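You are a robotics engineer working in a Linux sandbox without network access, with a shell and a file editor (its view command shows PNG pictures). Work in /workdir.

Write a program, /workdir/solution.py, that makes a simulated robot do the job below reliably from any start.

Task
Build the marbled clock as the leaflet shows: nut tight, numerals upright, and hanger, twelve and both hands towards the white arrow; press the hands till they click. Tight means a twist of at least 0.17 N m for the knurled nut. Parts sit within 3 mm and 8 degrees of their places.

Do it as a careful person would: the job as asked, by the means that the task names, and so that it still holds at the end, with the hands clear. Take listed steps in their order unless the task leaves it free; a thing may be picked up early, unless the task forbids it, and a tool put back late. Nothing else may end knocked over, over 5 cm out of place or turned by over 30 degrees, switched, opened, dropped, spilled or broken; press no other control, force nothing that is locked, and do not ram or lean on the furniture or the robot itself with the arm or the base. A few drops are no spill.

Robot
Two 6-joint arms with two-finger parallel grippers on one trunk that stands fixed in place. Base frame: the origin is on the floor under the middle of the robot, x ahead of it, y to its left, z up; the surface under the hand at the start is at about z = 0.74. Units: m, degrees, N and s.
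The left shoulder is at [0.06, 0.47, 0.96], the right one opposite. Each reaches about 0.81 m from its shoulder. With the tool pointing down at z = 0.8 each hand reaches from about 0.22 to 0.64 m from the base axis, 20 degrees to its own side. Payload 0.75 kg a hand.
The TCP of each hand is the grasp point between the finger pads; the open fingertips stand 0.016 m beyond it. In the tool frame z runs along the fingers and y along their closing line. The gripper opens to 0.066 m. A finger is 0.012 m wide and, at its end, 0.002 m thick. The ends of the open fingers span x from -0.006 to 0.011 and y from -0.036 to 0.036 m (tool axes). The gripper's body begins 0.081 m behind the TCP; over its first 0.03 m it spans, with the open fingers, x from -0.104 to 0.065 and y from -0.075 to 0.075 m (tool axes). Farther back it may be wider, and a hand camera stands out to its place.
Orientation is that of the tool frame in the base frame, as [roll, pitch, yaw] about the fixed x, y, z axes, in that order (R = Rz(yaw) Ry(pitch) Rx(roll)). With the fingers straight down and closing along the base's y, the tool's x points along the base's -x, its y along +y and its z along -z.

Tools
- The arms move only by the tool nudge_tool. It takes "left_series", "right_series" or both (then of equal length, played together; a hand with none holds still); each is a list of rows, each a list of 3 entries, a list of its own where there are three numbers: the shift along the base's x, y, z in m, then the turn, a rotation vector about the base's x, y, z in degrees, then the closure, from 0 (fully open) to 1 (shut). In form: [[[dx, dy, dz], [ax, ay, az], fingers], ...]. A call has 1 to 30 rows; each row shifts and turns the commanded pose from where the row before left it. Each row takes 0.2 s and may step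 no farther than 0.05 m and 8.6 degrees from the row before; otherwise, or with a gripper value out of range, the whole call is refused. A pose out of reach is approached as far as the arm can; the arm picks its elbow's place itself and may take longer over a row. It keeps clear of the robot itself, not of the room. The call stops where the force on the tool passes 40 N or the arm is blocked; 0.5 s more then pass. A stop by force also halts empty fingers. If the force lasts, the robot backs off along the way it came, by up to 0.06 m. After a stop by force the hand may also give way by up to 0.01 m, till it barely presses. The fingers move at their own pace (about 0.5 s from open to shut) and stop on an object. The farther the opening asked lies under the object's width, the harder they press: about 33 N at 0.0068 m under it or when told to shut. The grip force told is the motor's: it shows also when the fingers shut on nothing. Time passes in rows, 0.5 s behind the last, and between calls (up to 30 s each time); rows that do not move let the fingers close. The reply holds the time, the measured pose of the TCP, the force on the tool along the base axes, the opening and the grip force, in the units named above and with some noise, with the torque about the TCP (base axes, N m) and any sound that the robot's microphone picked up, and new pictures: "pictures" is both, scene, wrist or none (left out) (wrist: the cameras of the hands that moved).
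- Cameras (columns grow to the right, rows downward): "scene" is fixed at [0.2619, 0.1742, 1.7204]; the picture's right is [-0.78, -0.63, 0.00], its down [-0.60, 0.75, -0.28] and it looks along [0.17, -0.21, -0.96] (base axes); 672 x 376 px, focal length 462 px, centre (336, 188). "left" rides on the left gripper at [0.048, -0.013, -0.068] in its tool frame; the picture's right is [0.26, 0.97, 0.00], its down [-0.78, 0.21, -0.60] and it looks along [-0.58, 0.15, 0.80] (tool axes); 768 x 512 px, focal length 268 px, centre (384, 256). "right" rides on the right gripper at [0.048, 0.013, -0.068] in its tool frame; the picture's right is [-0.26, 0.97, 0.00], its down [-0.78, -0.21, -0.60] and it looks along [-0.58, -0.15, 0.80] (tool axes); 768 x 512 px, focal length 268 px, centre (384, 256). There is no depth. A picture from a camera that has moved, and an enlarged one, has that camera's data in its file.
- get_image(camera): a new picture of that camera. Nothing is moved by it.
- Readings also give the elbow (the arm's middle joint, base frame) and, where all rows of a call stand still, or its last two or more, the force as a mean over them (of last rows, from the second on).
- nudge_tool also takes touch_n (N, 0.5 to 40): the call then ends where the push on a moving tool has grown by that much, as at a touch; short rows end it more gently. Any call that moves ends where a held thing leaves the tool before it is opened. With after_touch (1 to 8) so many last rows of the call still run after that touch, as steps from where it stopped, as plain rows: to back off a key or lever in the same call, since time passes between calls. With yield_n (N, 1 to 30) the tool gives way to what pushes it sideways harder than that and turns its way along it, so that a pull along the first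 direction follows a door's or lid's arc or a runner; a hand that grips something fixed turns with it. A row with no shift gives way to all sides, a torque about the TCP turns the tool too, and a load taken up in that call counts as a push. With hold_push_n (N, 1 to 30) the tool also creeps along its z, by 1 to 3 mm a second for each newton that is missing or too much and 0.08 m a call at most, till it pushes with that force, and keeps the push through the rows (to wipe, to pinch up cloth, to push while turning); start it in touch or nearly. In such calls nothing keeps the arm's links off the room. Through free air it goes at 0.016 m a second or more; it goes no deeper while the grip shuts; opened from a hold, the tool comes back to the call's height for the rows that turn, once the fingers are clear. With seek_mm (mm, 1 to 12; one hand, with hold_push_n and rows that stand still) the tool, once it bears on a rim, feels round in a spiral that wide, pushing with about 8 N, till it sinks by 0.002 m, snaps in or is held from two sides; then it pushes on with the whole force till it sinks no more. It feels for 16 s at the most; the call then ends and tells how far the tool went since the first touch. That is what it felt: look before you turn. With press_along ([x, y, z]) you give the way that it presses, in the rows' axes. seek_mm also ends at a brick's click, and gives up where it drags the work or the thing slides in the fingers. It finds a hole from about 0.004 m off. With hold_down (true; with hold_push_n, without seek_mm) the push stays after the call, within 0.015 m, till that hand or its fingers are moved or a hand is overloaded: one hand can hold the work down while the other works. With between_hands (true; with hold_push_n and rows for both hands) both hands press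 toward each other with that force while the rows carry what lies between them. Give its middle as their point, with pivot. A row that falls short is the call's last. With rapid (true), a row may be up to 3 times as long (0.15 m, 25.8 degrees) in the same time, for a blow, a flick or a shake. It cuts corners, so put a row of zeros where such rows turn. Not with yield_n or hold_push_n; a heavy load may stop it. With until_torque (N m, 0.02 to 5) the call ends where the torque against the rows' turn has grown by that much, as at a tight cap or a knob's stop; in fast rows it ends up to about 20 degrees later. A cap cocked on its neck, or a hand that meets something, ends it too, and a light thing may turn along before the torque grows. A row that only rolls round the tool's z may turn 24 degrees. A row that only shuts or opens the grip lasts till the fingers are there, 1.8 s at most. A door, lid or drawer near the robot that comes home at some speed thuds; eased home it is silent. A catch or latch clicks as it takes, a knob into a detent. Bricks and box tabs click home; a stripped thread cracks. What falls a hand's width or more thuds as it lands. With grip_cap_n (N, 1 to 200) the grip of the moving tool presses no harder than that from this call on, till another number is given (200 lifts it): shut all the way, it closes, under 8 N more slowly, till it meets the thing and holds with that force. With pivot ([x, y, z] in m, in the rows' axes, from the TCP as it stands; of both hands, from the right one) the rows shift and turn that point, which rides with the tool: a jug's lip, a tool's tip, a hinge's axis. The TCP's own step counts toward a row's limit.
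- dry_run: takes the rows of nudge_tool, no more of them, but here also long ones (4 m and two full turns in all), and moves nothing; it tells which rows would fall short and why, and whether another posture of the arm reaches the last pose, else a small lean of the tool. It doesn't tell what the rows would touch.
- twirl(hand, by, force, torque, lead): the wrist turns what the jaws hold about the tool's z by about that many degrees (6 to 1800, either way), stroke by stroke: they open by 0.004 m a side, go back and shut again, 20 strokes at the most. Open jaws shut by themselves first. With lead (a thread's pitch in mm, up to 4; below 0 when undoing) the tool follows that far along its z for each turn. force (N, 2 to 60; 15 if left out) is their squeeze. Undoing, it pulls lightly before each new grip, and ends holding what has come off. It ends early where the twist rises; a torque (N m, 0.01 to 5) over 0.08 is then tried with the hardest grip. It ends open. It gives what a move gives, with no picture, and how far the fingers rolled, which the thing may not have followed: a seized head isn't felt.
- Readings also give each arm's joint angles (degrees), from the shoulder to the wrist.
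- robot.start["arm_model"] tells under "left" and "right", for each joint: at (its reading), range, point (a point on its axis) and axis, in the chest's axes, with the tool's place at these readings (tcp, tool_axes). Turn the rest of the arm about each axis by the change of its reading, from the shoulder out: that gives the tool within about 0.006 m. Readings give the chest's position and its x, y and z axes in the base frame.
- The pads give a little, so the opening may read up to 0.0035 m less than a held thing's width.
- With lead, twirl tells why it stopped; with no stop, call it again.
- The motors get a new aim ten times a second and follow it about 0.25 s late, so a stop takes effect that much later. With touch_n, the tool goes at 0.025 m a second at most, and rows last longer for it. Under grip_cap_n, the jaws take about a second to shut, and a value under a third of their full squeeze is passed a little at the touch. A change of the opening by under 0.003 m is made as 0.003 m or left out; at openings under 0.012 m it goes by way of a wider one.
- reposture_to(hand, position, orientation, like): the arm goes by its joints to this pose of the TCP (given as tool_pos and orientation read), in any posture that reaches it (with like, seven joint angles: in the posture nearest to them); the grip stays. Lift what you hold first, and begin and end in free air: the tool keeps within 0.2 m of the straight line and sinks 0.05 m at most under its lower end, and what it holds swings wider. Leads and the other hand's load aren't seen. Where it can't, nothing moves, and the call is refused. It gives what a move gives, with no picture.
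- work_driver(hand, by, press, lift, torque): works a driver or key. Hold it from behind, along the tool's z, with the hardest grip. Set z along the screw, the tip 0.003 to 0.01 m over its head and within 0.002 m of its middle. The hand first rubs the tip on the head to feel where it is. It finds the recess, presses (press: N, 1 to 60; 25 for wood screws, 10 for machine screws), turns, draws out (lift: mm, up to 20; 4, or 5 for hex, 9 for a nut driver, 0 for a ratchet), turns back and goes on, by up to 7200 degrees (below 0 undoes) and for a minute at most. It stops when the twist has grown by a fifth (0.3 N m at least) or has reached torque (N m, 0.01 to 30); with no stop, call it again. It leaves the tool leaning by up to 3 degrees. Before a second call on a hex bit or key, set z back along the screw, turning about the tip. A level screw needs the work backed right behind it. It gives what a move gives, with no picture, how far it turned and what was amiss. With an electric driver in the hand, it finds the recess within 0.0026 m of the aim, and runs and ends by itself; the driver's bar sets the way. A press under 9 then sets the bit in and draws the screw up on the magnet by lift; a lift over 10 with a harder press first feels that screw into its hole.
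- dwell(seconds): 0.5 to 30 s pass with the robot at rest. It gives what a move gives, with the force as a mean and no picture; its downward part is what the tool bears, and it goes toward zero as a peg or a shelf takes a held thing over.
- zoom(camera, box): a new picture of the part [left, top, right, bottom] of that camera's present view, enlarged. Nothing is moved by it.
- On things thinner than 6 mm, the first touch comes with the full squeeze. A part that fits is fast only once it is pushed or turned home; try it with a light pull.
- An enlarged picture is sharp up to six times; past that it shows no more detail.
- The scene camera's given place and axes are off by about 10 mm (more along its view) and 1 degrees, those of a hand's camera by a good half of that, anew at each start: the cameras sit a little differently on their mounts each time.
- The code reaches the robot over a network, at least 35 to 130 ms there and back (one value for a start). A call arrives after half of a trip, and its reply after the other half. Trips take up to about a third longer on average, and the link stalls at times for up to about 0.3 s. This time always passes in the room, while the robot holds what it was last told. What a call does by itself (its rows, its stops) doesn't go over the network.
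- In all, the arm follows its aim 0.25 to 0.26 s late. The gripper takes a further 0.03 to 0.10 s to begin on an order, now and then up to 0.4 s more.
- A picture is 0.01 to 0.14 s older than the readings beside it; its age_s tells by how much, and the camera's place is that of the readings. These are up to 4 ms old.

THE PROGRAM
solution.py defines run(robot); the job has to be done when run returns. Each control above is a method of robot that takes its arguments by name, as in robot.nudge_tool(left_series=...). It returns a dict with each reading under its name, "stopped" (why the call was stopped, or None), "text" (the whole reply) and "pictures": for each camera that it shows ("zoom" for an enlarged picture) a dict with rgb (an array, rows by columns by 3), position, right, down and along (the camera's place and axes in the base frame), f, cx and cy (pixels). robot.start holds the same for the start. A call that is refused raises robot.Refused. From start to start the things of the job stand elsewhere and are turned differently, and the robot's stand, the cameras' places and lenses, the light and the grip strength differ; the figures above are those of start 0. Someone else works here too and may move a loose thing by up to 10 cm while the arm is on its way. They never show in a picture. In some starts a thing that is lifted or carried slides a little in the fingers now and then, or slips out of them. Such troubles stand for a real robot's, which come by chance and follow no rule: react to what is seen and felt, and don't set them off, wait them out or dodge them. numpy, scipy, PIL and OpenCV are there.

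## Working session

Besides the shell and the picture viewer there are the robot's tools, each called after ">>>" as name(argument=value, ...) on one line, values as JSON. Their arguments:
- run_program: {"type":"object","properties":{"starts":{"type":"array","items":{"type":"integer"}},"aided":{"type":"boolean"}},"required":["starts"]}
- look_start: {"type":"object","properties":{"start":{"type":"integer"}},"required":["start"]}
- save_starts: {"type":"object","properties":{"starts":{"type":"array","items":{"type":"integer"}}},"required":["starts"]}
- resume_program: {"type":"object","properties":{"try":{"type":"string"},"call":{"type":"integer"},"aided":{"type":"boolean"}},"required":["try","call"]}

Start 0 reads:
time: 0.0
left_tool_pos: [0.343, 0.0847, 1.0224]
left_orientation: [178.9, -0.9, 179.8]
left_wrist_force: [0.1, 0.3, 0.1]
left_torque: [-0.01, -0.01, -0.03]
left_opening: 0.066
left_grip_force: 0.0
left_joint angles: [53.7, 25.7, 0.0, 60.9, 0.1, 94.8, 53.5]
left_elbow: [0.169, 0.3219, 1.2039]
right_tool_pos: [0.3867, -0.2487, 1.0406]
right_orientation: [-179.4, -1.0, -179.8]
right_wrist_force: [0.2, -0.9, 0.5]
right_torque: [-0.01, 0.05, -0.03]
right_opening: 0.066
right_grip_force: 0.1
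right_joint angles: [34.1, 7.6, 0.0, 84.1, 0.0, 89.4, 33.9]
right_elbow: [0.142, -0.4151, 1.2489]
chest position: [0.0001, -0.0, 0.9601]
chest axes: [[1.0, 0.0, 0.0], [0.0, 1.0, 0.0], [0.0, 0.0, 1.0]]
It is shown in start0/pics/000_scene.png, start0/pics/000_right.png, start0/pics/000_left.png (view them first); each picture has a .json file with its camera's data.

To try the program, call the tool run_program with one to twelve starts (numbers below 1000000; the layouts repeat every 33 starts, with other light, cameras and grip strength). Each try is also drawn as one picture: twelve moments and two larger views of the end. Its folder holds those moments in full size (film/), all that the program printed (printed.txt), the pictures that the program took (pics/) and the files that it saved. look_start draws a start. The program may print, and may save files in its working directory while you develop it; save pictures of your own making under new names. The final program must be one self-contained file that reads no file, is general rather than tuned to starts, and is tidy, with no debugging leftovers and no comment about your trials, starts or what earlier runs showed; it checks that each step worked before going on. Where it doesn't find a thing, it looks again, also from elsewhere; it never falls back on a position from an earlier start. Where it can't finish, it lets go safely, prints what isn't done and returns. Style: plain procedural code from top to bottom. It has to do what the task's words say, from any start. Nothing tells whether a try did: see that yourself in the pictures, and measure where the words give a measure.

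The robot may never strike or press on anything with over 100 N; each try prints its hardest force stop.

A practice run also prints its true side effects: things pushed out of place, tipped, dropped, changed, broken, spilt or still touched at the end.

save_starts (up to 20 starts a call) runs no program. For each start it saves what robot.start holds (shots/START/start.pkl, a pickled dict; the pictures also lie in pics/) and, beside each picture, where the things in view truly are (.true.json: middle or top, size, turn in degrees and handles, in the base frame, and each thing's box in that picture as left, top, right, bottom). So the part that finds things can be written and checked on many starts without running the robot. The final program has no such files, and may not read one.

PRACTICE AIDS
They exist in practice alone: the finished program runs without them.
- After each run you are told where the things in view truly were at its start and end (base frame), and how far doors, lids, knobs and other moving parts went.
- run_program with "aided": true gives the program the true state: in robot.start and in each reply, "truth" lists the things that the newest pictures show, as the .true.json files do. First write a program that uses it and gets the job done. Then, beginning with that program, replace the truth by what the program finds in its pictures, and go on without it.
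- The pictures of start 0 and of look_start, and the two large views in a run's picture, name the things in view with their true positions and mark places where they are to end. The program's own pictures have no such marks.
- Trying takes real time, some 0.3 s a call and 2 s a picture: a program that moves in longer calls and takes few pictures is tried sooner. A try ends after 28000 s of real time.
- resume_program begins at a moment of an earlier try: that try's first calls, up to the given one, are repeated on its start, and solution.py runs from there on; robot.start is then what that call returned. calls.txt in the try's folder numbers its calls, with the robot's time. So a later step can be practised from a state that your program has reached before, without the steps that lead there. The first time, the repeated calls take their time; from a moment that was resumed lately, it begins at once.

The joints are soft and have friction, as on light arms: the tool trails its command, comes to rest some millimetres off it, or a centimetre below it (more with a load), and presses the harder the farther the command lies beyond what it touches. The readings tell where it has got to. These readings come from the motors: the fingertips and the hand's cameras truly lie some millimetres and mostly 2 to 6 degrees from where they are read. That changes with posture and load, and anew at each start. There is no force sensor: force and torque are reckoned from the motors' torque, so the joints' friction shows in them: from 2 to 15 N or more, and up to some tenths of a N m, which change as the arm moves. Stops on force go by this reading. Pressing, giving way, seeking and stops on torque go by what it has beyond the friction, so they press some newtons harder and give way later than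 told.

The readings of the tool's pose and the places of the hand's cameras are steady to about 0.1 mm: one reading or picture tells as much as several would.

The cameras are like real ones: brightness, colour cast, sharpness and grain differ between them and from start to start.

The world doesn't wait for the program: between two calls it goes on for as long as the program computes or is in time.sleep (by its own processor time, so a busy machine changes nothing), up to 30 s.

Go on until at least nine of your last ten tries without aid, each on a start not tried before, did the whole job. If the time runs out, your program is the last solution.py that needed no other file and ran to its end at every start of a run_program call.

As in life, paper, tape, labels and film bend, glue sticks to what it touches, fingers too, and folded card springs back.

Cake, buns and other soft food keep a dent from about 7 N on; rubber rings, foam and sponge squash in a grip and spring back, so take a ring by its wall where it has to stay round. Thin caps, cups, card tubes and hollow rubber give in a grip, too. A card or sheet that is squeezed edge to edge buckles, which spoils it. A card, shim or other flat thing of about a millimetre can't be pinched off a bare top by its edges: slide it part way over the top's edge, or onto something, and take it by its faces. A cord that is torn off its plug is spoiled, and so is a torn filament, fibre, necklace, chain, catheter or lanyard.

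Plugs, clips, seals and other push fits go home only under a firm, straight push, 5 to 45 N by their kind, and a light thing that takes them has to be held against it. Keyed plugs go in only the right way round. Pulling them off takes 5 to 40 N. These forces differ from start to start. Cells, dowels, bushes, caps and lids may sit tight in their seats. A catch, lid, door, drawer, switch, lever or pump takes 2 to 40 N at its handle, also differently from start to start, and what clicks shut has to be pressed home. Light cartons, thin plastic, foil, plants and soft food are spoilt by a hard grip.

```bash
cd /workdir; ls -laR . | head -50; cat start0/pics/*.json
```

```text
.:
total 16
drwxr-xr-x  4 agent agent 4096 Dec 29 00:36 .
drwxr-xr-x 22 root  root  4096 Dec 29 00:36 ..
drwxr-xr-x  2 agent agent 4096 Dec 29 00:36 pics
drwxr-xr-x  3 agent agent 4096 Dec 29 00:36 start0

./pics:
total 8
drwxr-xr-x 2 agent agent 4096 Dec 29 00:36 .
drwxr-xr-x 4 agent agent 4096 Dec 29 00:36 ..

./start0:
total 12
drwxr-xr-x 3 agent agent 4096 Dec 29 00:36 .
drwxr-xr-x 4 agent agent 4096 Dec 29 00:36 ..
drwxr-xr-x 2 agent agent 4096 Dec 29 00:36 pics

./start0/pics:
total 1604
drwxr-xr-x 2 agent agent   4096 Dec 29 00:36 .
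drwxr-xr-x 3 agent agent   4096 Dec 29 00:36 ..
-rw-r--r-- 1 agent agent    197 Jan  1  1970 000_left.json
-rw-r--r-- 1 agent agent 601922 Jan  1  1970 000_left.png
-rw-r--r-- 1 agent agent    198 Jan  1  1970 000_right.json
-rw-r--r-- 1 agent agent 566192 Jan  1  1970 000_right.png
-rw-r--r-- 1 agent agent    197 Jan  1  1970 000_scene.json
-rw-r--r-- 1 agent agent 448176 Jan  1  1970 000_scene.png
{"position": [0.2972, 0.0712, 1.0906], "right": [-0.2521, 0.9674, 0.0223], "down": [0.7854, 0.1911, 0.5888], "along": [0.5653, 0.1659, -0.808], "f": 267.8, "cx": 384.0, "cy": 256.0, "age_s": 0.114}{"position": [0.3402, -0.236, 1.1092], "right": [0.2536, 0.9672, -0.0153], "down": [0.786, -0.1968, 0.586], "along": [0.5638, -0.1606, -0.8102], "f": 267.8, "cx": 384.0, "cy": 256.0, "age_s": 0.102}{"position": [0.2619, 0.1742, 1.7204], "right": [-0.7777, -0.6286, 0.0], "down": [-0.6044, 0.7477, -0.2751], "along": [0.173, -0.214, -0.9614], "f": 462.2, "cx": 336.0, "cy": 188.0, "age_s": 0.116}
```

View /workdir/start0/pics/000_scene.png

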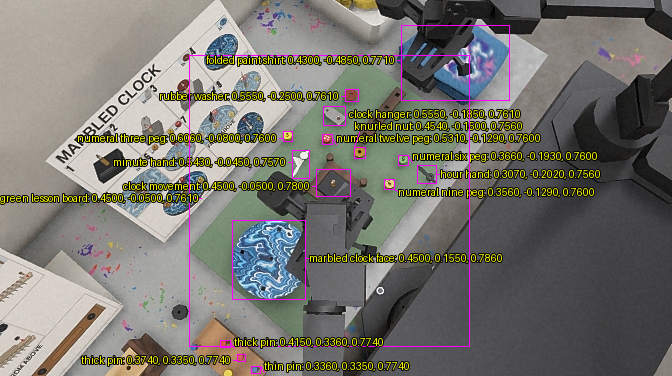

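View /workdir/start0/pics/000_right.png

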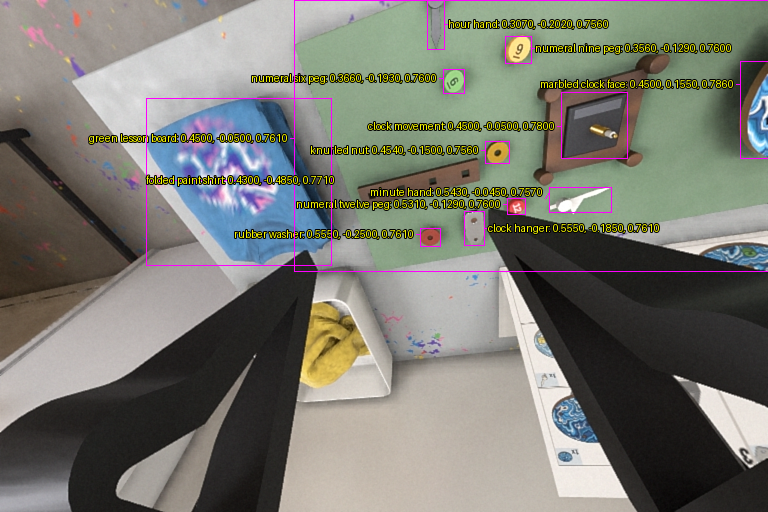

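View /workdir/start0/pics/000_left.png

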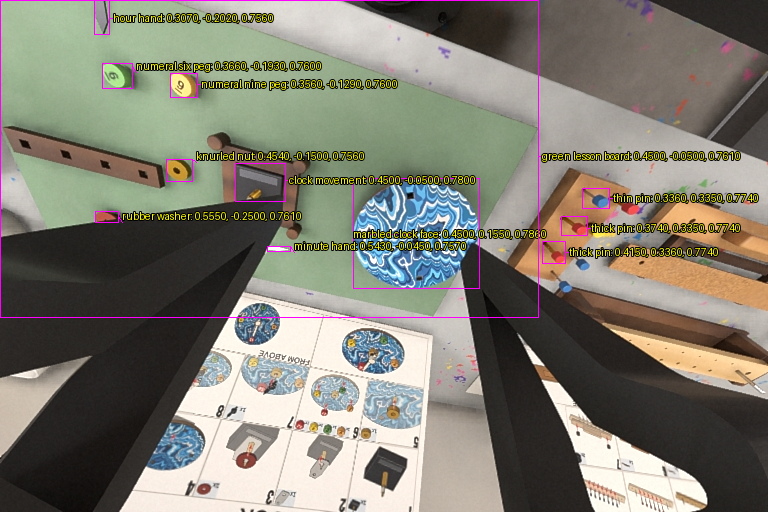

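>>> save_starts(starts=[0,1,2,3,4,5,6,7,8,9,10,11,12,13,14,15,16,17,18,19])

```text
shots/0: start.pkl, pics/000_scene.true.json, pics/000_right.true.json, pics/000_left.true.json
shots/1: start.pkl, pics/000_scene.true.json, pics/000_right.true.json, pics/000_left.true.json
shots/2: start.pkl, pics/000_scene.true.json, pics/000_right.true.json, pics/000_left.true.json
shots/3: start.pkl, pics/000_scene.true.json, pics/000_right.true.json, pics/000_left.true.json
shots/4: start.pkl, pics/000_scene.true.json, pics/000_right.true.json, pics/000_left.true.json
shots/5: start.pkl, pics/000_scene.true.json, pics/000_right.true.json, pics/000_left.true.json
shots/6: start.pkl, pics/000_scene.true.json, pics/000_right.true.json, pics/000_left.true.json
shots/7: start.pkl, pics/000_scene.true.json, pics/000_right.true.json, pics/000_left.true.json
shots/8: start.pkl, pics/000_scene.true.json, pics/000_right.true.json, pics/000_left.true.json
shots/9: start.pkl, pics/000_scene.true.json, pics/000_right.true.json, pics/000_left.true.json
shots/10: start.pkl, pics/000_scene.true.json, pics/000_right.true.json, pics/000_left.true.json
shots/11: start.pkl, pics/000_scene.true.json, pics/000_right.true.json, pics/000_left.true.json
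shots/12: start.pkl, pics/000_scene.true.json, pics/000_right.true.json, pics/000_left.true.json
shots/13: start.pkl, pics/000_scene.true.json, pics/000_right.true.json, pics/000_left.true.json
shots/14: start.pkl, pics/000_scene.true.json, pics/000_right.true.json, pics/000_left.true.json
shots/15: start.pkl, pics/000_scene.true.json, pics/000_right.true.json, pics/000_left.true.json
shots/16: start.pkl, pics/000_scene.true.json, pics/000_right.true.json, pics/000_left.true.json
shots/17: start.pkl, pics/000_scene.true.json, pics/000_right.true.json, pics/000_left.true.json
shots/18: start.pkl, pics/000_scene.true.json, pics/000_right.true.json, pics/000_left.true.json
shots/19: start.pkl, pics/000_scene.true.json, pics/000_right.true.json, pics/000_left.true.json
```

>>> look_start(start=1)

```text
time: 0.0
left_tool_pos: [0.3495, 0.2299, 1.0862]
left_orientation: [179.2, -0.9, 179.9]
left_wrist_force: [0.2, 0.3, 0.4]
left_torque: [-0.04, 0.01, -0.01]
left_opening: 0.066
left_grip_force: 0.0
left_joint angles: [39.7, 4.3, 0.0, 79.7, 0.0, 97.2, 39.5]
left_elbow: [0.1231, 0.4179, 1.255]
right_tool_pos: [0.3491, -0.0403, 0.9627]
right_orientation: [-179.0, -0.7, -179.6]
right_wrist_force: [-0.4, 0.4, 0.2]
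right_torque: [0.05, -0.01, -0.03]
right_opening: 0.066
right_grip_force: 0.1
right_joint angles: [56.1, 35.5, 0.0, 55.9, 0.0, 89.9, 55.6]
right_elbow: [0.184, -0.2849, 1.1702]
chest position: [0.0, 0.0, 0.96]
chest axes: [[1.0, 0.0, 0.0], [0.0, 1.0, 0.0], [0.0, 0.0, 1.0]]
pictures: runs/002_start1/pics/000_scene.png, runs/002_start1/pics/000_right.png, runs/002_start1/pics/000_left.png
```

```bash
cd /workdir; ls -R shots/0; cat shots/0/pics/000_scene.true.json; echo; python3 -c "
import pickle
d=pickle.load(open('shots/0/start.pkl','rb'))
for k,v in d.items():
    if k=='pictures':
        for c,p in v.items(): print(c,{a:(b if a!='rgb' else b.shape) for a,b in p.items()})
    else: print(k,repr(v))
"; nproc; free -g; python3 -V; pip list 2>/dev/null
```

```text
shots/0:
pics
start.pkl

shots/0/pics:
000_left.json
000_left.png
000_left.true.json
000_right.json
000_right.png
000_right.true.json
000_scene.json
000_scene.png
000_scene.true.json
{"time_s": 0.0, "things": [{"name": "clock hanger", "centre": [0.555, -0.185, 0.761], "size": [0.026, 0.054, 0.002], "yaw": -90.0, "tilt": 0, "foot_top_z": [0.76, 0.762], "box": [323, 106, 345, 125]}, {"name": "rubber washer", "centre": [0.555, -0.25, 0.761], "size": [0.03, 0.03, 0.003], "yaw": 90.0, "tilt": 0, "foot_top_z": [0.76, 0.763], "box": [345, 89, 358, 101]}, {"name": "marbled clock face", "centre": [0.45, 0.155, 0.786], "size": [0.16, 0.16, 0.008], "yaw": -65.0, "tilt": 0, "foot_top_z": [0.782, 0.79], "box": [232, 220, 305, 299]}, {"name": "numeral twelve peg", "centre": [0.531, -0.129, 0.76], "size": [0.021, 0.021, 0.016], "yaw": 15.0, "tilt": 0, "foot_top_z": [0.752, 0.768], "box": [322, 134, 332, 144]}, {"name": "numeral three peg", "centre": [0.606, -0.08, 0.76], "size": [0.021, 0.021, 0.016], "yaw": -137.0, "tilt":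 0, "foot_top_z": [0.752, 0.768], "box": [283, 131, 292, 141]}, {"name": "numeral six peg", "centre": [0.366, -0.193, 0.76], "size": [0.021, 0.021, 0.016], "yaw": 20.0, "tilt": 0, "foot_top_z": [0.752, 0.768], "box": [398, 155, 408, 165]}, {"name": "numeral nine peg", "centre": [0.356, -0.129, 0.76], "size": [0.021, 0.021, 0.016], "yaw": 64.0, "tilt": 0, "foot_top_z": [0.752, 0.768], "box": [384, 179, 394, 189]}, {"name": "knurled nut", "centre": [0.454, -0.15, 0.756], "size": [0.025, 0.025, 0.009], "yaw": -58.0, "tilt": 0, "foot_top_z": [0.752, 0.761], "box": [354, 147, 365, 158]}, {"name": "hour hand", "centre": [0.307, -0.202, 0.756], "size": [0.017, 0.056, 0.008], "yaw": -98.0, "tilt": 0, "foot_top_z": [0.752, 0.76], "box": [417, 165, 436, 183]}, {"name": "minute hand", "centre": [0.543, -0.045, 0.757], "size": [0.017, 0.074, 0.011], "yaw": 10.0, "tilt": 0, "foot_top_z": [0.752, 0.763], "box": [292, 150, 309, 178]}, {"name": "clock movement", "centre": [0.45, -0.05, 0.78], "size": [0.056, 0.056, 0.055], "yaw": -90.0, "tilt": 0, "foot_top_z": [0.752, 0.807], "box": [316, 169, 350, 196]}, {"name": "green lesson board", "centre": [0.45, -0.05, 0.761], "size": [0.6, 0.32, 0.042], "yaw": -90.0, "tilt": 0, "foot_top_z": [0.74, 0.782], "box": [189, 55, 469, 346]}, {"name": "thin pin", "centre": [0.336, 0.335, 0.774], "size": [0.012, 0.012, 0.061], "yaw": 90.0, "tilt": 2, "foot_top_z": [0.744, 0.805], "box": [251, 366, 260, 373]}, {"name": "thick pin", "centre": [0.374, 0.335, 0.774], "size": [0.012, 0.012, 0.061], "yaw": 90.0, "tilt": 2, "foot_top_z": [0.744, 0.805], "box": [237, 354, 245, 361]}, {"name": "thick pin", "centre": [0.415, 0.336, 0.774], "size": [0.012, 0.012, 0.061], "yaw": 90.0, "tilt": 2, "foot_top_z": [0.744, 0.805], "box": [220, 340, 230, 347]}, {"name": "folded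 paint shirt", "centre": [0.43, -0.485, 0.771], "size": [0.189, 0.229, 0.021], "yaw": -89.0, "tilt": 0, "foot_top_z": [0.761, 0.782], "box": [401, 25, 509, 100]}]}
stopped None
text 'time: 0.0\nleft_tool_pos: [0.343, 0.0847, 1.0224]\nleft_orientation: [178.9, -0.9, 179.8]\nleft_wrist_force: [0.1, 0.3, 0.1]\nleft_torque: [-0.01, -0.01, -0.03]\nleft_opening: 0.066\nleft_grip_force: 0.0\nleft_joint angles: [53.7, 25.7, 0.0, 60.9, 0.1, 94.8, 53.5]\nleft_elbow: [0.169, 0.3219, 1.2039]\nright_tool_pos: [0.3867, -0.2487, 1.0406]\nright_orientation: [-179.4, -1.0, -179.8]\nright_wrist_force: [0.2, -0.9, 0.5]\nright_torque: [-0.01, 0.05, -0.03]\nright_opening: 0.066\nright_grip_force: 0.1\nright_joint angles: [34.1, 7.6, 0.0, 84.1, 0.0, 89.4, 33.9]\nright_elbow: [0.142, -0.4151, 1.2489]\nchest position: [0.0001, -0.0, 0.9601]\nchest axes: [[1.0, 0.0, 0.0], [0.0, 1.0, 0.0], [0.0, 0.0, 1.0]]'
time 0.0
left_tool_pos [0.343, 0.0847, 1.0224]
left_orientation [178.9, -0.9, 179.8]
left_wrist_force [0.1, 0.3, 0.1]
left_torque [-0.01, -0.01, -0.03]
left_opening 0.066
left_grip_force 0.0
left_joint angles [53.7, 25.7, 0.0, 60.9, 0.1, 94.8, 53.5]
left_elbow [0.169, 0.3219, 1.2039]
right_tool_pos [0.3867, -0.2487, 1.0406]
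right_orientation [-179.4, -1.0, -179.8]
right_wrist_force [0.2, -0.9, 0.5]
right_torque [-0.01, 0.05, -0.03]
right_opening 0.066
right_grip_force 0.1
right_joint angles [34.1, 7.6, 0.0, 84.1, 0.0, 89.4, 33.9]
right_elbow [0.142, -0.4151, 1.2489]
chest position [0.0001, -0.0, 0.9601]
chest axes [[1.0, 0.0, 0.0], [0.0, 1.0, 0.0], [0.0, 0.0, 1.0]]
scene {'position': array([0.2619, 0.1742, 1.7204]), 'right': array([-0.7777, -0.6286,  0.    ]), 'down': array([-0.6044,  0.7477, -0.2751]), 'along': array([ 0.173 , -0.214 , -0.9614]), 'f': 462.2, 'cx': 336.0, 'cy': 188.0, 'age_s': 0.116, 'rgb': (376, 672, 3)}
right {'position': array([ 0.3402, -0.236 ,  1.1092]), 'right': array([ 0.2536,  0.9672, -0.0153]), 'down': array([ 0.786 , -0.1968,  0.586 ]), 'along': array([ 0.5638, -0.1606, -0.8102]), 'f': 267.8, 'cx': 384.0, 'cy': 256.0, 'age_s': 0.102, 'rgb': (512, 768, 3)}
left {'position': array([0.2972, 0.0712, 1.0906]), 'right': array([-0.2521,  0.9674,  0.0223]), 'down': array([0.7854, 0.1911, 0.5888]), 'along': array([ 0.5653,  0.1659, -0.808 ]), 'f': 267.8, 'cx': 384.0, 'cy': 256.0, 'age_s': 0.114, 'rgb': (512, 768, 3)}
arm_model {'left': {'at': [53.71, 25.7, 0.0, 60.94, 0.07, 94.79, 53.49], 'range': [[-175.0, 175.0], [-104.0, 70.0], [0.0, 0.0], [2.0, 178.0], [-175.0, 175.0], [-105.0, 126.0], [-175.0, 175.0]], 'point': [[0.06, 0.47, -0.0481], [0.06, 0.47, 0.0], [0.06, 0.47, 0.0], [0.1688, 0.3219, 0.2445], [0.287, 0.161, 0.2562], [0.346, 0.0805, 0.2621], [0.3444, 0.0825, 0.1574]], 'axis': [[0.0, 0.0, -1.0], [0.806, 0.5919, 0.0], [0.0, 0.0, 0.0], [0.806, 0.5919, 0.0], [-0.5909, 0.8046, -0.0586], [0.806, 0.5919, -0.0011], [0.0157, -0.0195, 0.9997]], 'slides': [False, False, False, False, False, False, False], 'tcp': [0.343, 0.0844, 0.0624], 'tool_axes': [[-0.9999, 0.0029, 0.015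], [0.0032, 0.9998, 0.0195], [-0.015, 0.0195, -0.9997]]}, 'right': {'at': [34.1, 7.62, 0.0, 84.14, 0.02, 89.43, 33.87], 'range': [[-175.0, 175.0], [-104.0, 70.0], [0.0, 0.0], [2.0, 178.0], [-175.0, 175.0], [-105.0, 126.0], [-175.0, 175.0]], 'point': [[0.06, -0.47, -0.048], [0.06, -0.47, 0.0], [0.06, -0.47, 0.0], [0.1418, -0.4146, 0.2894], [0.3074, -0.3025, 0.2833], [0.3901, -0.2465, 0.2802], [0.3883, -0.2476, 0.1755]], 'axis': [[0.0, 0.0, 1.0], [-0.5607, 0.828, 0.0], [0.0, 0.0, 0.0], [-0.5607, 0.828, 0.0], [0.8276, 0.5604, -0.0307], [-0.5607, 0.828, 0.0004], [-0.0175, -0.0113, -0.9998]], 'slides': [False, False, False, False, False, False, False], 'tcp': [0.3867, -0.2487, 0.0805], 'tool_axes': [[-0.9999, -0.0031, 0.0167], [-0.0033, 0.9999, -0.0113], [-0.0167, -0.0113, -0.9998]]}}
2
               total        used        free      shared  buff/cache   available
Mem:               3           0           3           0           0           3
Swap:              0           0           0
Python 3.13.15
```

View /workdir/runs/002_start1/pics/000_scene.png

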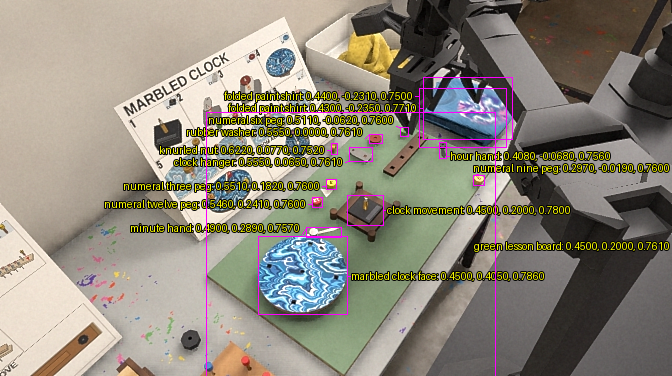

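>>> save_starts(starts=[20,21,22,23,24,25,26,27,28,29,30,31,32,33,34,35,66,67])

```text
shots/20: start.pkl, pics/000_scene.true.json, pics/000_right.true.json, pics/000_left.true.json
shots/21: start.pkl, pics/000_scene.true.json, pics/000_right.true.json, pics/000_left.true.json
shots/22: start.pkl, pics/000_scene.true.json, pics/000_right.true.json, pics/000_left.true.json
shots/23: start.pkl, pics/000_scene.true.json, pics/000_right.true.json, pics/000_left.true.json
shots/24: start.pkl, pics/000_scene.true.json, pics/000_right.true.json, pics/000_left.true.json
shots/25: start.pkl, pics/000_scene.true.json, pics/000_right.true.json, pics/000_left.true.json
shots/26: start.pkl, pics/000_scene.true.json, pics/000_right.true.json, pics/000_left.true.json
shots/27: start.pkl, pics/000_scene.true.json, pics/000_right.true.json, pics/000_left.true.json
shots/28: start.pkl, pics/000_scene.true.json, pics/000_right.true.json, pics/000_left.true.json
shots/29: start.pkl, pics/000_scene.true.json, pics/000_right.true.json, pics/000_left.true.json
shots/30: start.pkl, pics/000_scene.true.json, pics/000_right.true.json, pics/000_left.true.json
shots/31: start.pkl, pics/000_scene.true.json, pics/000_right.true.json, pics/000_left.true.json
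shots/32: start.pkl, pics/000_scene.true.json, pics/000_right.true.json, pics/000_left.true.json
shots/33: start.pkl, pics/000_scene.true.json, pics/000_right.true.json, pics/000_left.true.json
shots/34: start.pkl, pics/000_scene.true.json, pics/000_right.true.json, pics/000_left.true.json
shots/35: start.pkl, pics/000_scene.true.json, pics/000_right.true.json, pics/000_left.true.json
shots/66: start.pkl, pics/000_scene.true.json, pics/000_right.true.json, pics/000_left.true.json
shots/67: start.pkl, pics/000_scene.true.json, pics/000_right.true.json, pics/000_left.true.json
```

```bash
cd /workdir; cat > tab.py <<'E'
import json,pickle,glob,os,numpy as np
for s in sorted(int(x) for x in os.listdir('shots')):
    T={}
    for c in ['scene','left','right']:
        for t in json.load(open(f'shots/{s}/pics/000_{c}.true.json'))['things']: T[t['name']]=t
    d=pickle.load(open(f'shots/{s}/start.pkl','rb'))
    print('==',s,d['pictures']['scene']['position'],d['pictures']['scene']['f'],d['pictures']['left']['f'],d['left_tool_pos'],d['right_tool_pos'],d['chest position'])
    print('   ',' | '.join(f"{n.replace('numeral ','').replace('clock ','')[:8]} {t['centre'][0]:.3f},{t['centre'][1]:.3f},{t['foot_top_z'][0]:.3f},{t['yaw']:.0f}" for n,t in sorted(T.items()) if 'pin' not in n))
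E
python3 tab.py
```

```text
== 0 [0.2619 0.1742 1.7204] 462.2 267.8 [0.343, 0.0847, 1.0224] [0.3867, -0.2487, 1.0406] [0.0001, -0.0, 0.9601]
    hanger 0.555,-0.185,0.760,-90 | movement 0.450,-0.050,0.752,-90 | folded p 0.430,-0.485,0.761,-89 | green le 0.450,-0.050,0.740,-90 | hour han 0.307,-0.202,0.752,-98 | knurled  0.454,-0.150,0.752,-58 | marbled  0.450,0.155,0.782,-65 | minute h 0.543,-0.045,0.752,10 | nine peg 0.356,-0.129,0.752,64 | six peg 0.366,-0.193,0.752,20 | three pe 0.606,-0.080,0.752,-137 | twelve p 0.531,-0.129,0.752,15 | rubber w 0.555,-0.250,0.760,90
== 1 [0.1118 0.7342 1.5185] 474.5 267.8 [0.3495, 0.2299, 1.0862] [0.3491, -0.0403, 0.9627] [0.0, 0.0, 0.96]
    hanger 0.555,0.065,0.760,-90 | movement 0.450,0.200,0.752,-90 | folded p 0.440,-0.231,0.738,-91 | green le 0.450,0.200,0.740,-90 | hour han 0.408,-0.068,0.752,34 | knurled  0.622,0.077,0.735,-68 | marbled  0.450,0.405,0.782,-65 | minute h 0.490,0.289,0.752,143 | nine peg 0.297,-0.019,0.752,50 | six peg 0.511,-0.062,0.752,-152 | three pe 0.551,0.182,0.752,39 | twelve p 0.546,0.241,0.752,57 | rubber w 0.555,0.000,0.760,90
== 2 [0.1072 0.6741 1.4209] 488.9 267.8 [0.27, 0.1046, 1.0807] [0.312, -0.1651, 1.0381] [-0.0001, 0.0001, 0.9601]
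    hanger 0.555,-0.085,0.760,-90 | movement 0.450,0.050,0.752,-90 | folded p 0.440,-0.381,0.738,-91 | green le 0.450,0.050,0.740,-90 | hour han 0.427,-0.194,0.752,-24 | knurled  0.324,-0.054,0.752,29 | marbled  0.450,0.255,0.782,-65 | minute h 0.630,-0.164,0.740,-8 | nine peg 0.365,-0.117,0.752,-4 | six peg 0.541,-0.233,0.752,112 | three pe 0.444,-0.028,0.752,-34 | twelve p 0.422,0.133,0.752,144 | rubber w 0.555,-0.150,0.760,90
== 3 [0.1484 0.9973 1.5702] 516.5 267.8 [0.3629, 0.2063, 1.0093] [0.3239, -0.14, 0.9883] [-0.0, 0.0, 0.9601]
    hanger 0.555,-0.085,0.760,-90 | movement 0.450,0.050,0.752,-90 | folded p 0.430,-0.385,0.761,-89 | green le 0.450,0.050,0.740,-90 | hour han 0.305,-0.003,0.752,176 | knurled  0.363,0.023,0.752,11 | marbled  0.450,0.255,0.782,-65 | minute h 0.308,0.080,0.752,-129 | nine peg 0.502,-0.158,0.752,88 | six peg 0.594,-0.026,0.752,-48 | three pe 0.564,0.126,0.752,31 | twelve p 0.563,0.052,0.752,19 | rubber w 0.555,-0.150,0.760,90
== 4 [0.1987 0.7804 1.3904] 428.6 267.8 [0.3164, 0.1587, 1.0754] [0.3409, -0.0883, 0.9919] [0.0001, 0.0002, 0.9599]
    hanger 0.505,-0.035,0.760,-90 | movement 0.400,0.100,0.752,-90 | folded p 0.390,-0.331,0.738,-91 | green le 0.400,0.100,0.740,-90 | hour han 0.575,-0.041,0.740,-157 | knurled  0.310,-0.164,0.752,-160 | leaflet 0.717,0.066,0.740,-88 | marbled  0.400,0.305,0.782,-65 | minute h 0.270,0.201,0.752,20 | nine peg 0.554,0.067,0.752,-74 | six peg 0.305,0.103,0.752,-120 | three pe 0.573,-0.192,0.740,73 | twelve p 0.471,0.192,0.752,140 | rubber w 0.505,-0.100,0.760,90
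== 5 [0.2149 0.7997 1.2437] 486.1 267.8 [0.3266, 0.1343, 0.9885] [0.3899, -0.147, 0.964] [0.0001, -0.0, 0.96]
    hanger 0.555,-0.085,0.760,-90 | movement 0.450,0.050,0.752,-90 | folded p 0.440,-0.380,0.738,-91 | green le 0.450,0.050,0.740,-90 | hour han 0.526,0.039,0.752,-21 | knurled  0.527,-0.233,0.752,119 | marbled  0.450,0.255,0.782,-65 | minute h 0.480,0.118,0.752,-100 | nine peg 0.497,-0.097,0.747,-60 | six peg 0.303,-0.034,0.752,-146 | three pe 0.671,-0.210,0.740,-166 | twelve p 0.360,0.132,0.752,-2 | rubber w 0.555,-0.150,0.760,90
== 6 [ 0.1051 -0.9331  1.5405] 516.5 267.8 [0.4518, 0.3242, 0.989] [0.3439, -0.0743, 1.0273] [0.0001, -0.0001, 0.9602]
    hanger 0.555,-0.085,0.760,-90 | guide pe 0.374,0.475,0.744,90 | hour han 0.617,0.119,0.735,-91 | knurled  0.387,-0.133,0.752,135 | marbled  0.450,0.255,0.782,-65 | minute h 0.421,-0.052,0.752,99 | nine peg 0.335,-0.043,0.752,-83 | six peg 0.577,0.041,0.752,154 | three pe 0.312,0.169,0.752,-139 | twelve p 0.368,0.064,0.752,-75 | rubber w 0.555,-0.150,0.760,90
== 7 [-0.1936  0.4119  1.4046] 516.5 267.8 [0.363, 0.2069, 1.0013] [0.3498, -0.6848, 0.9628] [-0.0001, 0.0, 0.9601]
    hanger 0.555,-0.135,0.760,-90 | guide pe 0.374,0.425,0.744,90 | hour han 0.341,0.104,0.752,65 | knurled  0.559,0.042,0.752,-52 | marbled  0.450,0.205,0.782,-65 | minute h 0.626,-0.210,0.733,-92 | nine peg 0.440,0.099,0.752,-62 | six peg 0.520,-0.048,0.752,-19 | three pe 0.385,0.021,0.752,-5 | twelve p 0.327,-0.268,0.752,-71 | rubber w 0.555,-0.200,0.760,90
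== 8 [-0.0737  0.3891  1.699 ] 516.5 267.8 [0.3322, 0.3667, 0.9967] [0.4068, -0.5705, 0.9551] [0.0001, 0.0, 0.9601]
    hanger 0.505,0.015,0.760,-90 | hour han 0.290,0.295,0.752,-23 | knurled  0.308,-0.060,0.752,17 | marbled  0.400,0.355,0.782,-65 | minute h 0.560,-0.001,0.752,179 | nine peg 0.396,0.227,0.752,-108 | six peg 0.492,0.145,0.752,146 | three pe 0.320,0.124,0.752,9 | twelve p 0.268,0.144,0.752,139 | rubber w 0.505,-0.050,0.760,90
== 9 [ 0.2177 -0.5943  1.4567] 508.4 267.8 [0.3796, 0.1741, 0.9922] [0.269, -0.1049, 1.0754] [-0.0001, -0.0002, 0.9599]
    hanger 0.555,-0.085,0.760,-90 | movement 0.450,0.050,0.752,-90 | green le 0.450,0.050,0.740,-90 | hour han 0.310,-0.003,0.752,92 | knurled  0.616,-0.032,0.736,-33 | marbled  0.450,0.255,0.782,-65 | minute h 0.543,0.017,0.752,-133 | nine peg 0.300,-0.189,0.752,-57 | six peg 0.397,-0.086,0.752,81 | three pe 0.649,0.069,0.740,177 | twelve p 0.536,0.159,0.752,123 | rubber w 0.555,-0.150,0.760,90
== 10 [ 0.     -0.9514  1.6066] 516.5 267.8 [0.2675, 0.1113, 1.0689] [0.3639, -0.2049, 1.007] [-0.0001, 0.0001, 0.9599]
    hanger 0.505,-0.135,0.760,-90 | movement 0.400,0.000,0.752,-90 | folded p 0.390,-0.431,0.738,-91 | green le 0.400,0.000,0.740,-90 | hour han 0.545,-0.038,0.752,179 | knurled  0.494,-0.054,0.752,-100 | marbled  0.400,0.205,0.782,-65 | minute h 0.366,-0.091,0.752,-106 | nine peg 0.287,-0.085,0.752,29 | six peg 0.557,-0.283,0.752,-56 | three pe 0.457,0.006,0.752,-19 | twelve p 0.327,-0.274,0.752,44 | rubber w 0.505,-0.200,0.760,90
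== 11 [0.0714 1.0874 1.0948] 516.5 267.8 [0.3426, 0.0864, 0.9634] [0.3011, -0.1863, 1.088] [-0.0, -0.0001, 0.96]
    hanger 0.505,-0.135,0.760,-90 | movement 0.400,0.000,0.752,-90 | green le 0.400,0.000,0.740,-90 | hour han 0.321,-0.284,0.752,109 | knurled  0.515,0.013,0.752,160 | marbled  0.400,0.205,0.782,-65 | minute h 0.325,-0.086,0.752,45 | nine peg 0.419,-0.081,0.752,34 | six peg 0.276,-0.172,0.752,-176 | three pe 0.460,-0.278,0.750,87 | twelve p 0.274,-0.021,0.752,-101 | rubber w 0.505,-0.200,0.760,90
== 12 [ 0.1102 -0.6262  1.3785] 516.1 267.8 [0.3325, 0.1191, 1.0227] [0.2756, -0.0859, 1.0467] [0.0002, 0.0, 0.96]
    hanger 0.555,-0.135,0.760,-90 | movement 0.450,0.000,0.752,-90 | green le 0.450,0.000,0.740,-90 | hour han 0.338,0.136,0.752,113 | knurled  0.507,-0.282,0.752,81 | marbled  0.450,0.205,0.782,-65 | minute h 0.361,-0.219,0.752,102 | nine peg 0.315,0.062,0.752,-50 | six peg 0.351,-0.062,0.752,-75 | three pe 0.431,-0.236,0.752,-59 | twelve p 0.607,-0.205,0.752,-166 | rubber w 0.555,-0.200,0.760,90
== 13 [0.1158 0.812  1.3494] 516.5 267.8 [0.3449, 0.2366, 1.0141] [0.3475, -0.0518, 0.9622] [-0.0002, -0.0001, 0.9599]
    hanger 0.505,-0.085,0.760,-90 | movement 0.400,0.050,0.752,-90 | green le 0.400,0.050,0.740,-90 | hour han 0.327,0.011,0.752,-174 | knurled  0.504,0.084,0.752,-84 | marbled  0.400,0.255,0.782,-65 | minute h 0.337,-0.106,0.752,-167 | nine peg 0.424,0.126,0.752,89 | six peg 0.517,0.021,0.752,-52 | three pe 0.294,0.077,0.752,-19 | twelve p 0.608,-0.221,0.740,-150 | rubber w 0.505,-0.150,0.760,90
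== 14 [0.2974 0.5138 1.5639] 388.0 267.8 [0.2783, 0.0785, 1.0598] [0.3202, -0.1495, 1.0377] [0.0001, -0.0001, 0.9599]
    hanger 0.555,-0.085,0.760,-90 | movement 0.450,0.050,0.752,-90 | folded p 0.440,-0.381,0.738,-91 | green le 0.450,0.050,0.740,-90 | hour han 0.394,-0.178,0.752,-130 | knurled  0.626,-0.100,0.740,-109 | marbled  0.450,0.255,0.782,-65 | minute h 0.317,0.080,0.752,90 | nine peg 0.504,-0.190,0.752,176 | six peg 0.302,-0.006,0.752,-37 | three pe 0.422,-0.103,0.752,-174 | twelve p 0.444,-0.006,0.752,-127 | rubber w 0.555,-0.150,0.760,90
== 15 [0.1616 0.1552 1.6722] 426.1 267.8 [0.3667, 0.2, 0.9935] [0.3393, -0.0914, 0.9966] [0.0001, 0.0001, 0.96]
    hanger 0.505,-0.135,0.760,-90 | movement 0.400,0.000,0.752,-90 | green le 0.400,0.000,0.740,-90 | hour han 0.538,0.109,0.752,-75 | knurled  0.323,-0.012,0.752,-169 | marbled  0.400,0.205,0.782,-65 | minute h 0.386,-0.246,0.752,180 | nine peg 0.523,0.019,0.752,29 | six peg 0.452,-0.215,0.752,-6 | three pe 0.427,0.077,0.752,-142 | twelve p 0.478,-0.049,0.752,10 | rubber w 0.505,-0.200,0.760,90
== 16 [0.1304 0.727  1.4847] 453.0 267.8 [0.3123, 0.1664, 1.0752] [0.3419, -0.084, 0.9636] [-0.0001, -0.0001, 0.96]
    hanger 0.505,-0.035,0.760,-90 | movement 0.400,0.100,0.752,-90 | folded p 0.390,-0.331,0.738,-91 | green le 0.400,0.100,0.740,-90 | hour han 0.480,0.197,0.752,-38 | knurled  0.345,0.012,0.752,160 | leaflet 0.696,0.062,0.740,-88 | marbled  0.400,0.305,0.782,-65 | minute h 0.525,0.103,0.752,-126 | nine peg 0.569,-0.086,0.735,-114 | six peg 0.277,0.014,0.752,133 | three pe 0.285,-0.125,0.752,-47 | twelve p 0.301,0.082,0.752,-5 | rubber w 0.505,-0.100,0.760,90
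== 17 [ 0.0271 -0.6612  1.6822] 403.0 267.8 [0.3229, 0.1441, 1.0107] [0.349, -0.6876, 0.9894] [0.0001, -0.0, 0.96]
    hanger 0.555,-0.085,0.760,-90 | movement 0.450,0.050,0.752,-90 | folded p 0.430,-0.385,0.761,-89 | green le 0.450,0.050,0.740,-90 | hour han 0.385,0.161,0.752,35 | knurled  0.606,-0.004,0.752,85 | marbled  0.450,0.255,0.782,-65 | minute h 0.364,0.016,0.752,143 | nine peg 0.432,-0.192,0.752,132 | six peg 0.624,-0.057,0.740,-149 | three pe 0.385,0.091,0.752,-157 | twelve p 0.355,-0.137,0.752,152 | rubber w 0.555,-0.150,0.760,90
== 18 [ 0.1821 -0.5976  1.4609] 516.5 267.8 [0.4163, 0.3271, 1.0347] [0.3436, -0.0775, 1.0006] [-0.0, 0.0001, 0.96]
    hanger 0.555,-0.085,0.760,-90 | movement 0.450,0.050,0.752,-90 | hour han 0.373,0.076,0.752,-31 | knurled  0.386,-0.152,0.752,12 | marbled  0.450,0.255,0.782,-65 | minute h 0.382,-0.085,0.752,-146 | nine peg 0.349,0.154,0.752,139 | six peg 0.514,-0.225,0.752,-76 | three pe 0.299,0.066,0.752,-69 | twelve p 0.446,-0.019,0.752,-28 | rubber w 0.555,-0.150,0.760,90
== 19 [0.2668 0.5963 1.5006] 405.5 267.8 [0.2774, 0.0835, 1.0862] [0.3214, -0.1462, 1.0283] [-0.0001, 0.0001, 0.96]
    hanger 0.505,-0.135,0.760,-90 | movement 0.400,0.000,0.752,-90 | folded p 0.390,-0.431,0.738,-91 | green le 0.400,0.000,0.740,-90 | hour han 0.313,0.161,0.752,6 | knurled  0.365,-0.075,0.752,-179 | marbled  0.400,0.205,0.782,-65 | minute h 0.287,0.088,0.752,-108 | nine peg 0.474,-0.284,0.752,-54 | six peg 0.334,-0.242,0.752,134 | three pe 0.268,-0.165,0.752,118 | twelve p 0.507,-0.044,0.752,-86 | rubber w 0.505,-0.200,0.760,90
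== 20 [0.3226 0.5659 1.4718] 419.5 267.8 [0.3487, 0.0488, 1.0052] [0.4467, -0.3387, 1.0219] [-0.0, 0.0001, 0.9601]
    hanger 0.555,-0.185,0.760,-90 | movement 0.450,-0.050,0.752,-90 | folded p 0.440,-0.481,0.738,-91 | green le 0.450,-0.050,0.740,-90 | hour han 0.638,-0.147,0.740,160 | knurled  0.373,-0.184,0.752,-127 | marbled  0.450,0.155,0.782,-65 | minute h 0.312,-0.251,0.752,117 | nine peg 0.337,-0.021,0.752,-159 | six peg 0.261,-0.187,0.738,158 | three pe 0.422,-0.307,0.752,-117 | twelve p 0.291,-0.131,0.752,179 | rubber w 0.555,-0.250,0.760,90
== 21 [-0.24   -0.8139  1.868 ] 516.5 267.8 [0.3264, 0.2623, 1.0767] [0.3899, -0.6181, 0.9945] [0.0, 0.0001, 0.96]
    hanger 0.555,0.015,0.760,-90 | movement 0.450,0.150,0.752,-90 | folded p 0.430,-0.285,0.761,-89 | green le 0.450,0.150,0.740,-90 | hour han 0.417,-0.076,0.752,-170 | knurled  0.556,0.064,0.752,-126 | marbled  0.450,0.355,0.782,-65 | minute h 0.333,0.277,0.752,8 | nine peg 0.519,0.266,0.752,-95 | six peg 0.319,0.002,0.752,143 | three pe 0.360,0.210,0.752,-67 | twelve p 0.360,-0.068,0.752,108 | rubber w 0.555,-0.050,0.760,90
== 22 [-0.1641 -0.3918  1.4451] 516.5 267.8 [0.3465, 0.2343, 1.0773] [0.2775, -0.0796, 1.0691] [-0.0, -0.0001, 0.9601]
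    hanger 0.505,-0.085,0.760,-90 | movement 0.400,0.050,0.752,-90 | green le 0.400,0.050,0.740,-90 | hour han 0.575,0.076,0.735,-109 | knurled  0.503,-0.238,0.752,-89 | marbled  0.400,0.255,0.782,-65 | minute h 0.518,0.066,0.752,-163 | nine peg 0.282,-0.125,0.752,36 | six peg 0.300,0.069,0.752,-132 | three pe 0.453,0.160,0.752,-128 | twelve p 0.372,0.159,0.752,151 | rubber w 0.505,-0.150,0.760,90
== 23 [ 0.3318 -0.6352  1.116 ] 516.4 267.8 [0.3359, 0.2937, 1.0579] [0.2875, -0.016, 1.0495] [-0.0001, 0.0002, 0.9601]
    hanger 0.505,0.015,0.760,-90 | movement 0.400,0.150,0.752,-90 | green le 0.400,0.150,0.740,-90 | hour han 0.538,0.083,0.752,24 | knurled  0.441,0.075,0.752,-92 | marbled  0.400,0.355,0.782,-65 | minute h 0.510,0.195,0.752,-52 | nine peg 0.393,-0.096,0.752,0 | six peg 0.267,-0.079,0.752,-97 | three pe 0.534,0.275,0.752,32 | twelve p 0.337,-0.070,0.752,163 | rubber w 0.505,-0.050,0.760,90
== 24 [0.3333 0.6428 1.457 ] 434.0 267.8 [0.3385, 0.1018, 0.9999] [0.3288, -0.129, 1.0537] [-0.0, 0.0001, 0.96]
    hanger 0.605,-0.135,0.760,-90 | movement 0.500,0.000,0.752,-90 | green le 0.500,0.000,0.740,-90 | hour han 0.406,0.120,0.752,-163 | knurled  0.547,-0.246,0.752,-53 | marbled  0.500,0.205,0.782,-65 | minute h 0.380,0.048,0.752,-119 | nine peg 0.376,-0.078,0.752,-36 | six peg 0.656,-0.080,0.752,163 | three pe 0.395,-0.269,0.752,160 | twelve p 0.439,-0.245,0.752,-21 | rubber w 0.605,-0.200,0.760,90
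== 25 [0.0371 0.739  1.4183] 483.2 267.8 [0.2791, 0.0766, 1.0854] [0.3933, -0.23, 1.0178] [-0.0001, 0.0001, 0.9601]
    hanger 0.555,-0.085,0.760,-90 | movement 0.450,0.050,0.752,-90 | folded p 0.440,-0.381,0.738,-91 | green le 0.450,0.050,0.740,-90 | hour han 0.347,-0.139,0.752,-32 | knurled  0.438,-0.219,0.752,85 | marbled  0.450,0.255,0.782,-65 | minute h 0.318,-0.008,0.752,176 | nine peg 0.624,-0.253,0.735,75 | six peg 0.542,0.011,0.752,-5 | three pe 0.291,0.058,0.752,63 | twelve p 0.411,-0.022,0.752,1 | rubber w 0.555,-0.150,0.760,90
== 26 [0.0921 0.3413 1.6953] 454.5 267.8 [0.4293, 0.2982, 1.0043] [0.3479, -0.0505, 0.9625] [0.0001, -0.0001, 0.96]
    hanger 0.505,-0.035,0.760,-90 | movement 0.400,0.100,0.752,-90 | green le 0.400,0.100,0.740,-90 | hour han 0.307,0.156,0.752,49 | knurled  0.356,-0.119,0.752,78 | marbled  0.400,0.305,0.782,-65 | minute h 0.276,0.260,0.752,-26 | nine peg 0.594,-0.053,0.740,41 | six peg 0.481,0.008,0.752,-134 | three pe 0.320,-0.039,0.752,-61 | twelve p 0.368,-0.063,0.752,56 | rubber w 0.505,-0.100,0.760,90
== 27 [0.3036 0.7336 1.4622] 466.7 267.8 [0.3614, 0.2092, 0.9954] [0.3401, -0.0932, 0.9955] [0.0, 0.0001, 0.96]
    hanger 0.605,-0.035,0.760,-90 | movement 0.500,0.100,0.752,-90 | folded p 0.480,-0.335,0.761,-89 | green le 0.500,0.100,0.740,-90 | hour han 0.369,0.102,0.752,149 | knurled  0.448,-0.121,0.752,36 | marbled  0.500,0.305,0.782,-65 | minute h 0.471,0.021,0.752,119 | nine peg 0.403,-0.140,0.752,44 | six peg 0.553,-0.124,0.752,-129 | three pe 0.431,0.159,0.752,-24 | twelve p 0.444,0.112,0.752,-150 | rubber w 0.605,-0.100,0.760,90
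== 28 [0.2586 0.7868 1.3281] 483.0 267.8 [0.2612, 0.1263, 1.0827] [0.3326, -0.1172, 1.0154] [-0.0001, 0.0, 0.9602]
    hanger 0.555,-0.085,0.760,-90 | movement 0.450,0.050,0.752,-90 | folded p 0.440,-0.381,0.738,-91 | green le 0.450,0.050,0.740,-90 | hour han 0.422,-0.115,0.752,63 | knurled  0.609,-0.144,0.752,81 | marbled  0.450,0.255,0.782,-65 | minute h 0.303,0.049,0.752,-23 | nine peg 0.351,0.016,0.752,-169 | six peg 0.294,-0.173,0.752,-65 | three pe 0.422,-0.184,0.752,98 | twelve p 0.515,-0.048,0.752,9 | rubber w 0.555,-0.150,0.760,90
== 29 [ 0.0414 -0.8109  1.7122] 516.5 267.8 [0.3382, 0.1022, 1.0025] [0.3132, -0.1649, 1.0478] [-0.0002, 0.0002, 0.9601]
    hanger 0.505,-0.135,0.760,-90 | movement 0.400,0.000,0.752,-90 | green le 0.400,0.000,0.740,-90 | hour han 0.374,-0.207,0.752,-44 | knurled  0.315,-0.078,0.752,-135 | marbled  0.400,0.205,0.782,-65 | minute h 0.455,0.093,0.752,7 | nine peg 0.448,-0.067,0.752,-27 | six peg 0.365,-0.062,0.752,175 | three pe 0.609,-0.063,0.740,-111 | twelve p 0.592,-0.266,0.740,-176 | rubber w 0.505,-0.200,0.760,90
== 30 [0.0597 0.2107 2.0357] 516.5 267.8 [0.3233, 0.1435, 0.9978] [0.3109, -0.1679, 1.069] [0.0001, 0.0001, 0.9599]
    hanger 0.505,-0.135,0.760,-90 | movement 0.400,0.000,0.752,-90 | green le 0.400,0.000,0.740,-90 | hour han 0.368,-0.131,0.752,-174 | knurled  0.421,-0.100,0.752,52 | marbled  0.400,0.205,0.782,-65 | minute h 0.296,0.115,0.752,123 | nine peg 0.312,-0.063,0.752,-82 | six peg 0.460,-0.232,0.752,-34 | three pe 0.330,0.017,0.752,-85 | twelve p 0.466,0.056,0.752,126 | rubber w 0.505,-0.200,0.760,90
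== 31 [-0.1473  0.447   1.5075] 516.5 267.8 [0.3133, 0.1652, 1.0619] [0.3795, -0.1723, 0.9648] [-0.0001, 0.0, 0.96]
    hanger 0.505,-0.135,0.760,-90 | movement 0.400,0.000,0.752,-90 | folded p 0.390,-0.431,0.738,-91 | green le 0.400,0.000,0.740,-90 | hour han 0.503,0.069,0.752,-78 | knurled  0.572,-0.122,0.735,-98 | marbled  0.400,0.205,0.782,-65 | minute h 0.301,-0.023,0.752,75 | nine peg 0.349,0.108,0.752,-134 | six peg 0.551,-0.041,0.752,46 | three pe 0.279,-0.083,0.752,-54 | twelve p 0.552,-0.187,0.752,-27 | rubber w 0.505,-0.200,0.760,90
== 32 [ 0.0768 -0.9111  1.5927] 516.5 267.8 [0.3356, 0.1123, 1.0128] [0.3648, -0.2027, 1.0319] [-0.0001, 0.0002, 0.9601]
    hanger 0.605,-0.135,0.760,-90 | movement 0.500,0.000,0.752,-90 | folded p 0.490,-0.431,0.738,-91 | green le 0.500,0.000,0.740,-90 | hour han 0.435,-0.260,0.752,55 | knurled  0.383,-0.016,0.752,35 | marbled  0.500,0.205,0.782,-65 | minute h 0.601,-0.070,0.752,-102 | nine peg 0.384,0.140,0.752,76 | six peg 0.599,-0.278,0.752,-37 | three pe 0.391,0.030,0.752,97 | twelve p 0.447,-0.082,0.752,137 | rubber w 0.605,-0.200,0.760,90
== 33 [ 0.1522 -0.6169  1.4164] 516.5 267.8 [0.3346, 0.1125, 0.9899] [0.3399, -0.2432, 1.0285] [0.0, -0.0, 0.9599]
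    hanger 0.555,-0.185,0.760,-90 | movement 0.450,-0.050,0.752,-90 | green le 0.450,-0.050,0.740,-90 | guide pe 0.374,0.375,0.744,90 | hour han 0.307,-0.202,0.752,-98 | knurled  0.454,-0.150,0.752,-58 | marbled  0.450,0.155,0.782,-65 | minute h 0.543,-0.045,0.752,10 | nine peg 0.356,-0.129,0.752,64 | six peg 0.366,-0.193,0.752,20 | three pe 0.606,-0.080,0.752,-137 | twelve p 0.531,-0.129,0.752,15 | rubber w 0.555,-0.250,0.760,90
== 34 [0.2255 0.898  1.3656] 476.9 267.8 [0.3657, 0.3342, 1.0769] [0.3514, -0.0107, 0.9965] [0.0, 0.0002, 0.9602]
    hanger 0.555,0.065,0.760,-90 | movement 0.450,0.200,0.752,-90 | folded p 0.440,-0.231,0.738,-91 | green le 0.450,0.200,0.740,-90 | hour han 0.408,-0.068,0.752,34 | knurled  0.622,0.077,0.735,-68 | marbled  0.450,0.405,0.782,-65 | minute h 0.490,0.289,0.752,143 | nine peg 0.297,-0.019,0.752,50 | six peg 0.511,-0.062,0.752,-152 | three pe 0.551,0.182,0.752,39 | twelve p 0.546,0.241,0.752,57 | rubber w 0.555,0.000,0.760,90
== 35 [0.3155 0.7822 1.3431] 479.2 267.8 [0.2616, 0.1251, 1.0853] [0.2617, -0.1228, 1.0819] [-0.0, 0.0001, 0.9599]
    hanger 0.555,-0.085,0.760,-90 | movement 0.450,0.050,0.752,-90 | folded p 0.430,-0.385,0.761,-89 | green le 0.450,0.050,0.740,-90 | hour han 0.427,-0.194,0.752,-24 | knurled  0.324,-0.054,0.752,29 | marbled  0.450,0.255,0.782,-65 | minute h 0.630,-0.164,0.740,-8 | nine peg 0.365,-0.117,0.752,-4 | six peg 0.541,-0.233,0.752,112 | three pe 0.444,-0.028,0.752,-34 | twelve p 0.422,0.133,0.752,144 | rubber w 0.555,-0.150,0.760,90
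== 66 [ 0.0781 -0.8332  1.7014] 516.5 267.8 [0.3467, 0.0668, 1.022] [0.3587, -0.2721, 1.0065] [0.0, 0.0002, 0.96]
    hanger 0.555,-0.185,0.760,-90 | movement 0.450,-0.050,0.752,-90 | folded p 0.440,-0.481,0.738,-91 | green le 0.450,-0.050,0.740,-90 | hour han 0.307,-0.202,0.752,-98 | knurled  0.454,-0.150,0.752,-58 | marbled  0.450,0.155,0.782,-65 | minute h 0.543,-0.045,0.752,10 | nine peg 0.356,-0.129,0.752,64 | six peg 0.366,-0.193,0.752,20 | three pe 0.606,-0.080,0.752,-137 | twelve p 0.531,-0.129,0.752,15 | rubber w 0.555,-0.250,0.760,90
== 67 [0.2046 0.7742 1.5132] 459.1 267.8 [0.3666, 0.2995, 0.9974] [0.3502, -0.0254, 0.9623] [-0.0, 0.0002, 0.96]
    hanger 0.555,0.065,0.760,-90 | movement 0.450,0.200,0.752,-90 | folded p 0.440,-0.230,0.738,-91 | green le 0.450,0.200,0.740,-90 | hour han 0.408,-0.068,0.752,34 | knurled  0.622,0.078,0.735,-68 | marbled  0.450,0.405,0.782,-65 | minute h 0.490,0.289,0.752,143 | nine peg 0.297,-0.019,0.752,50 | six peg 0.511,-0.062,0.752,-152 | three pe 0.551,0.182,0.752,40 | twelve p 0.546,0.241,0.752,57 | rubber w 0.555,0.000,0.760,90
```

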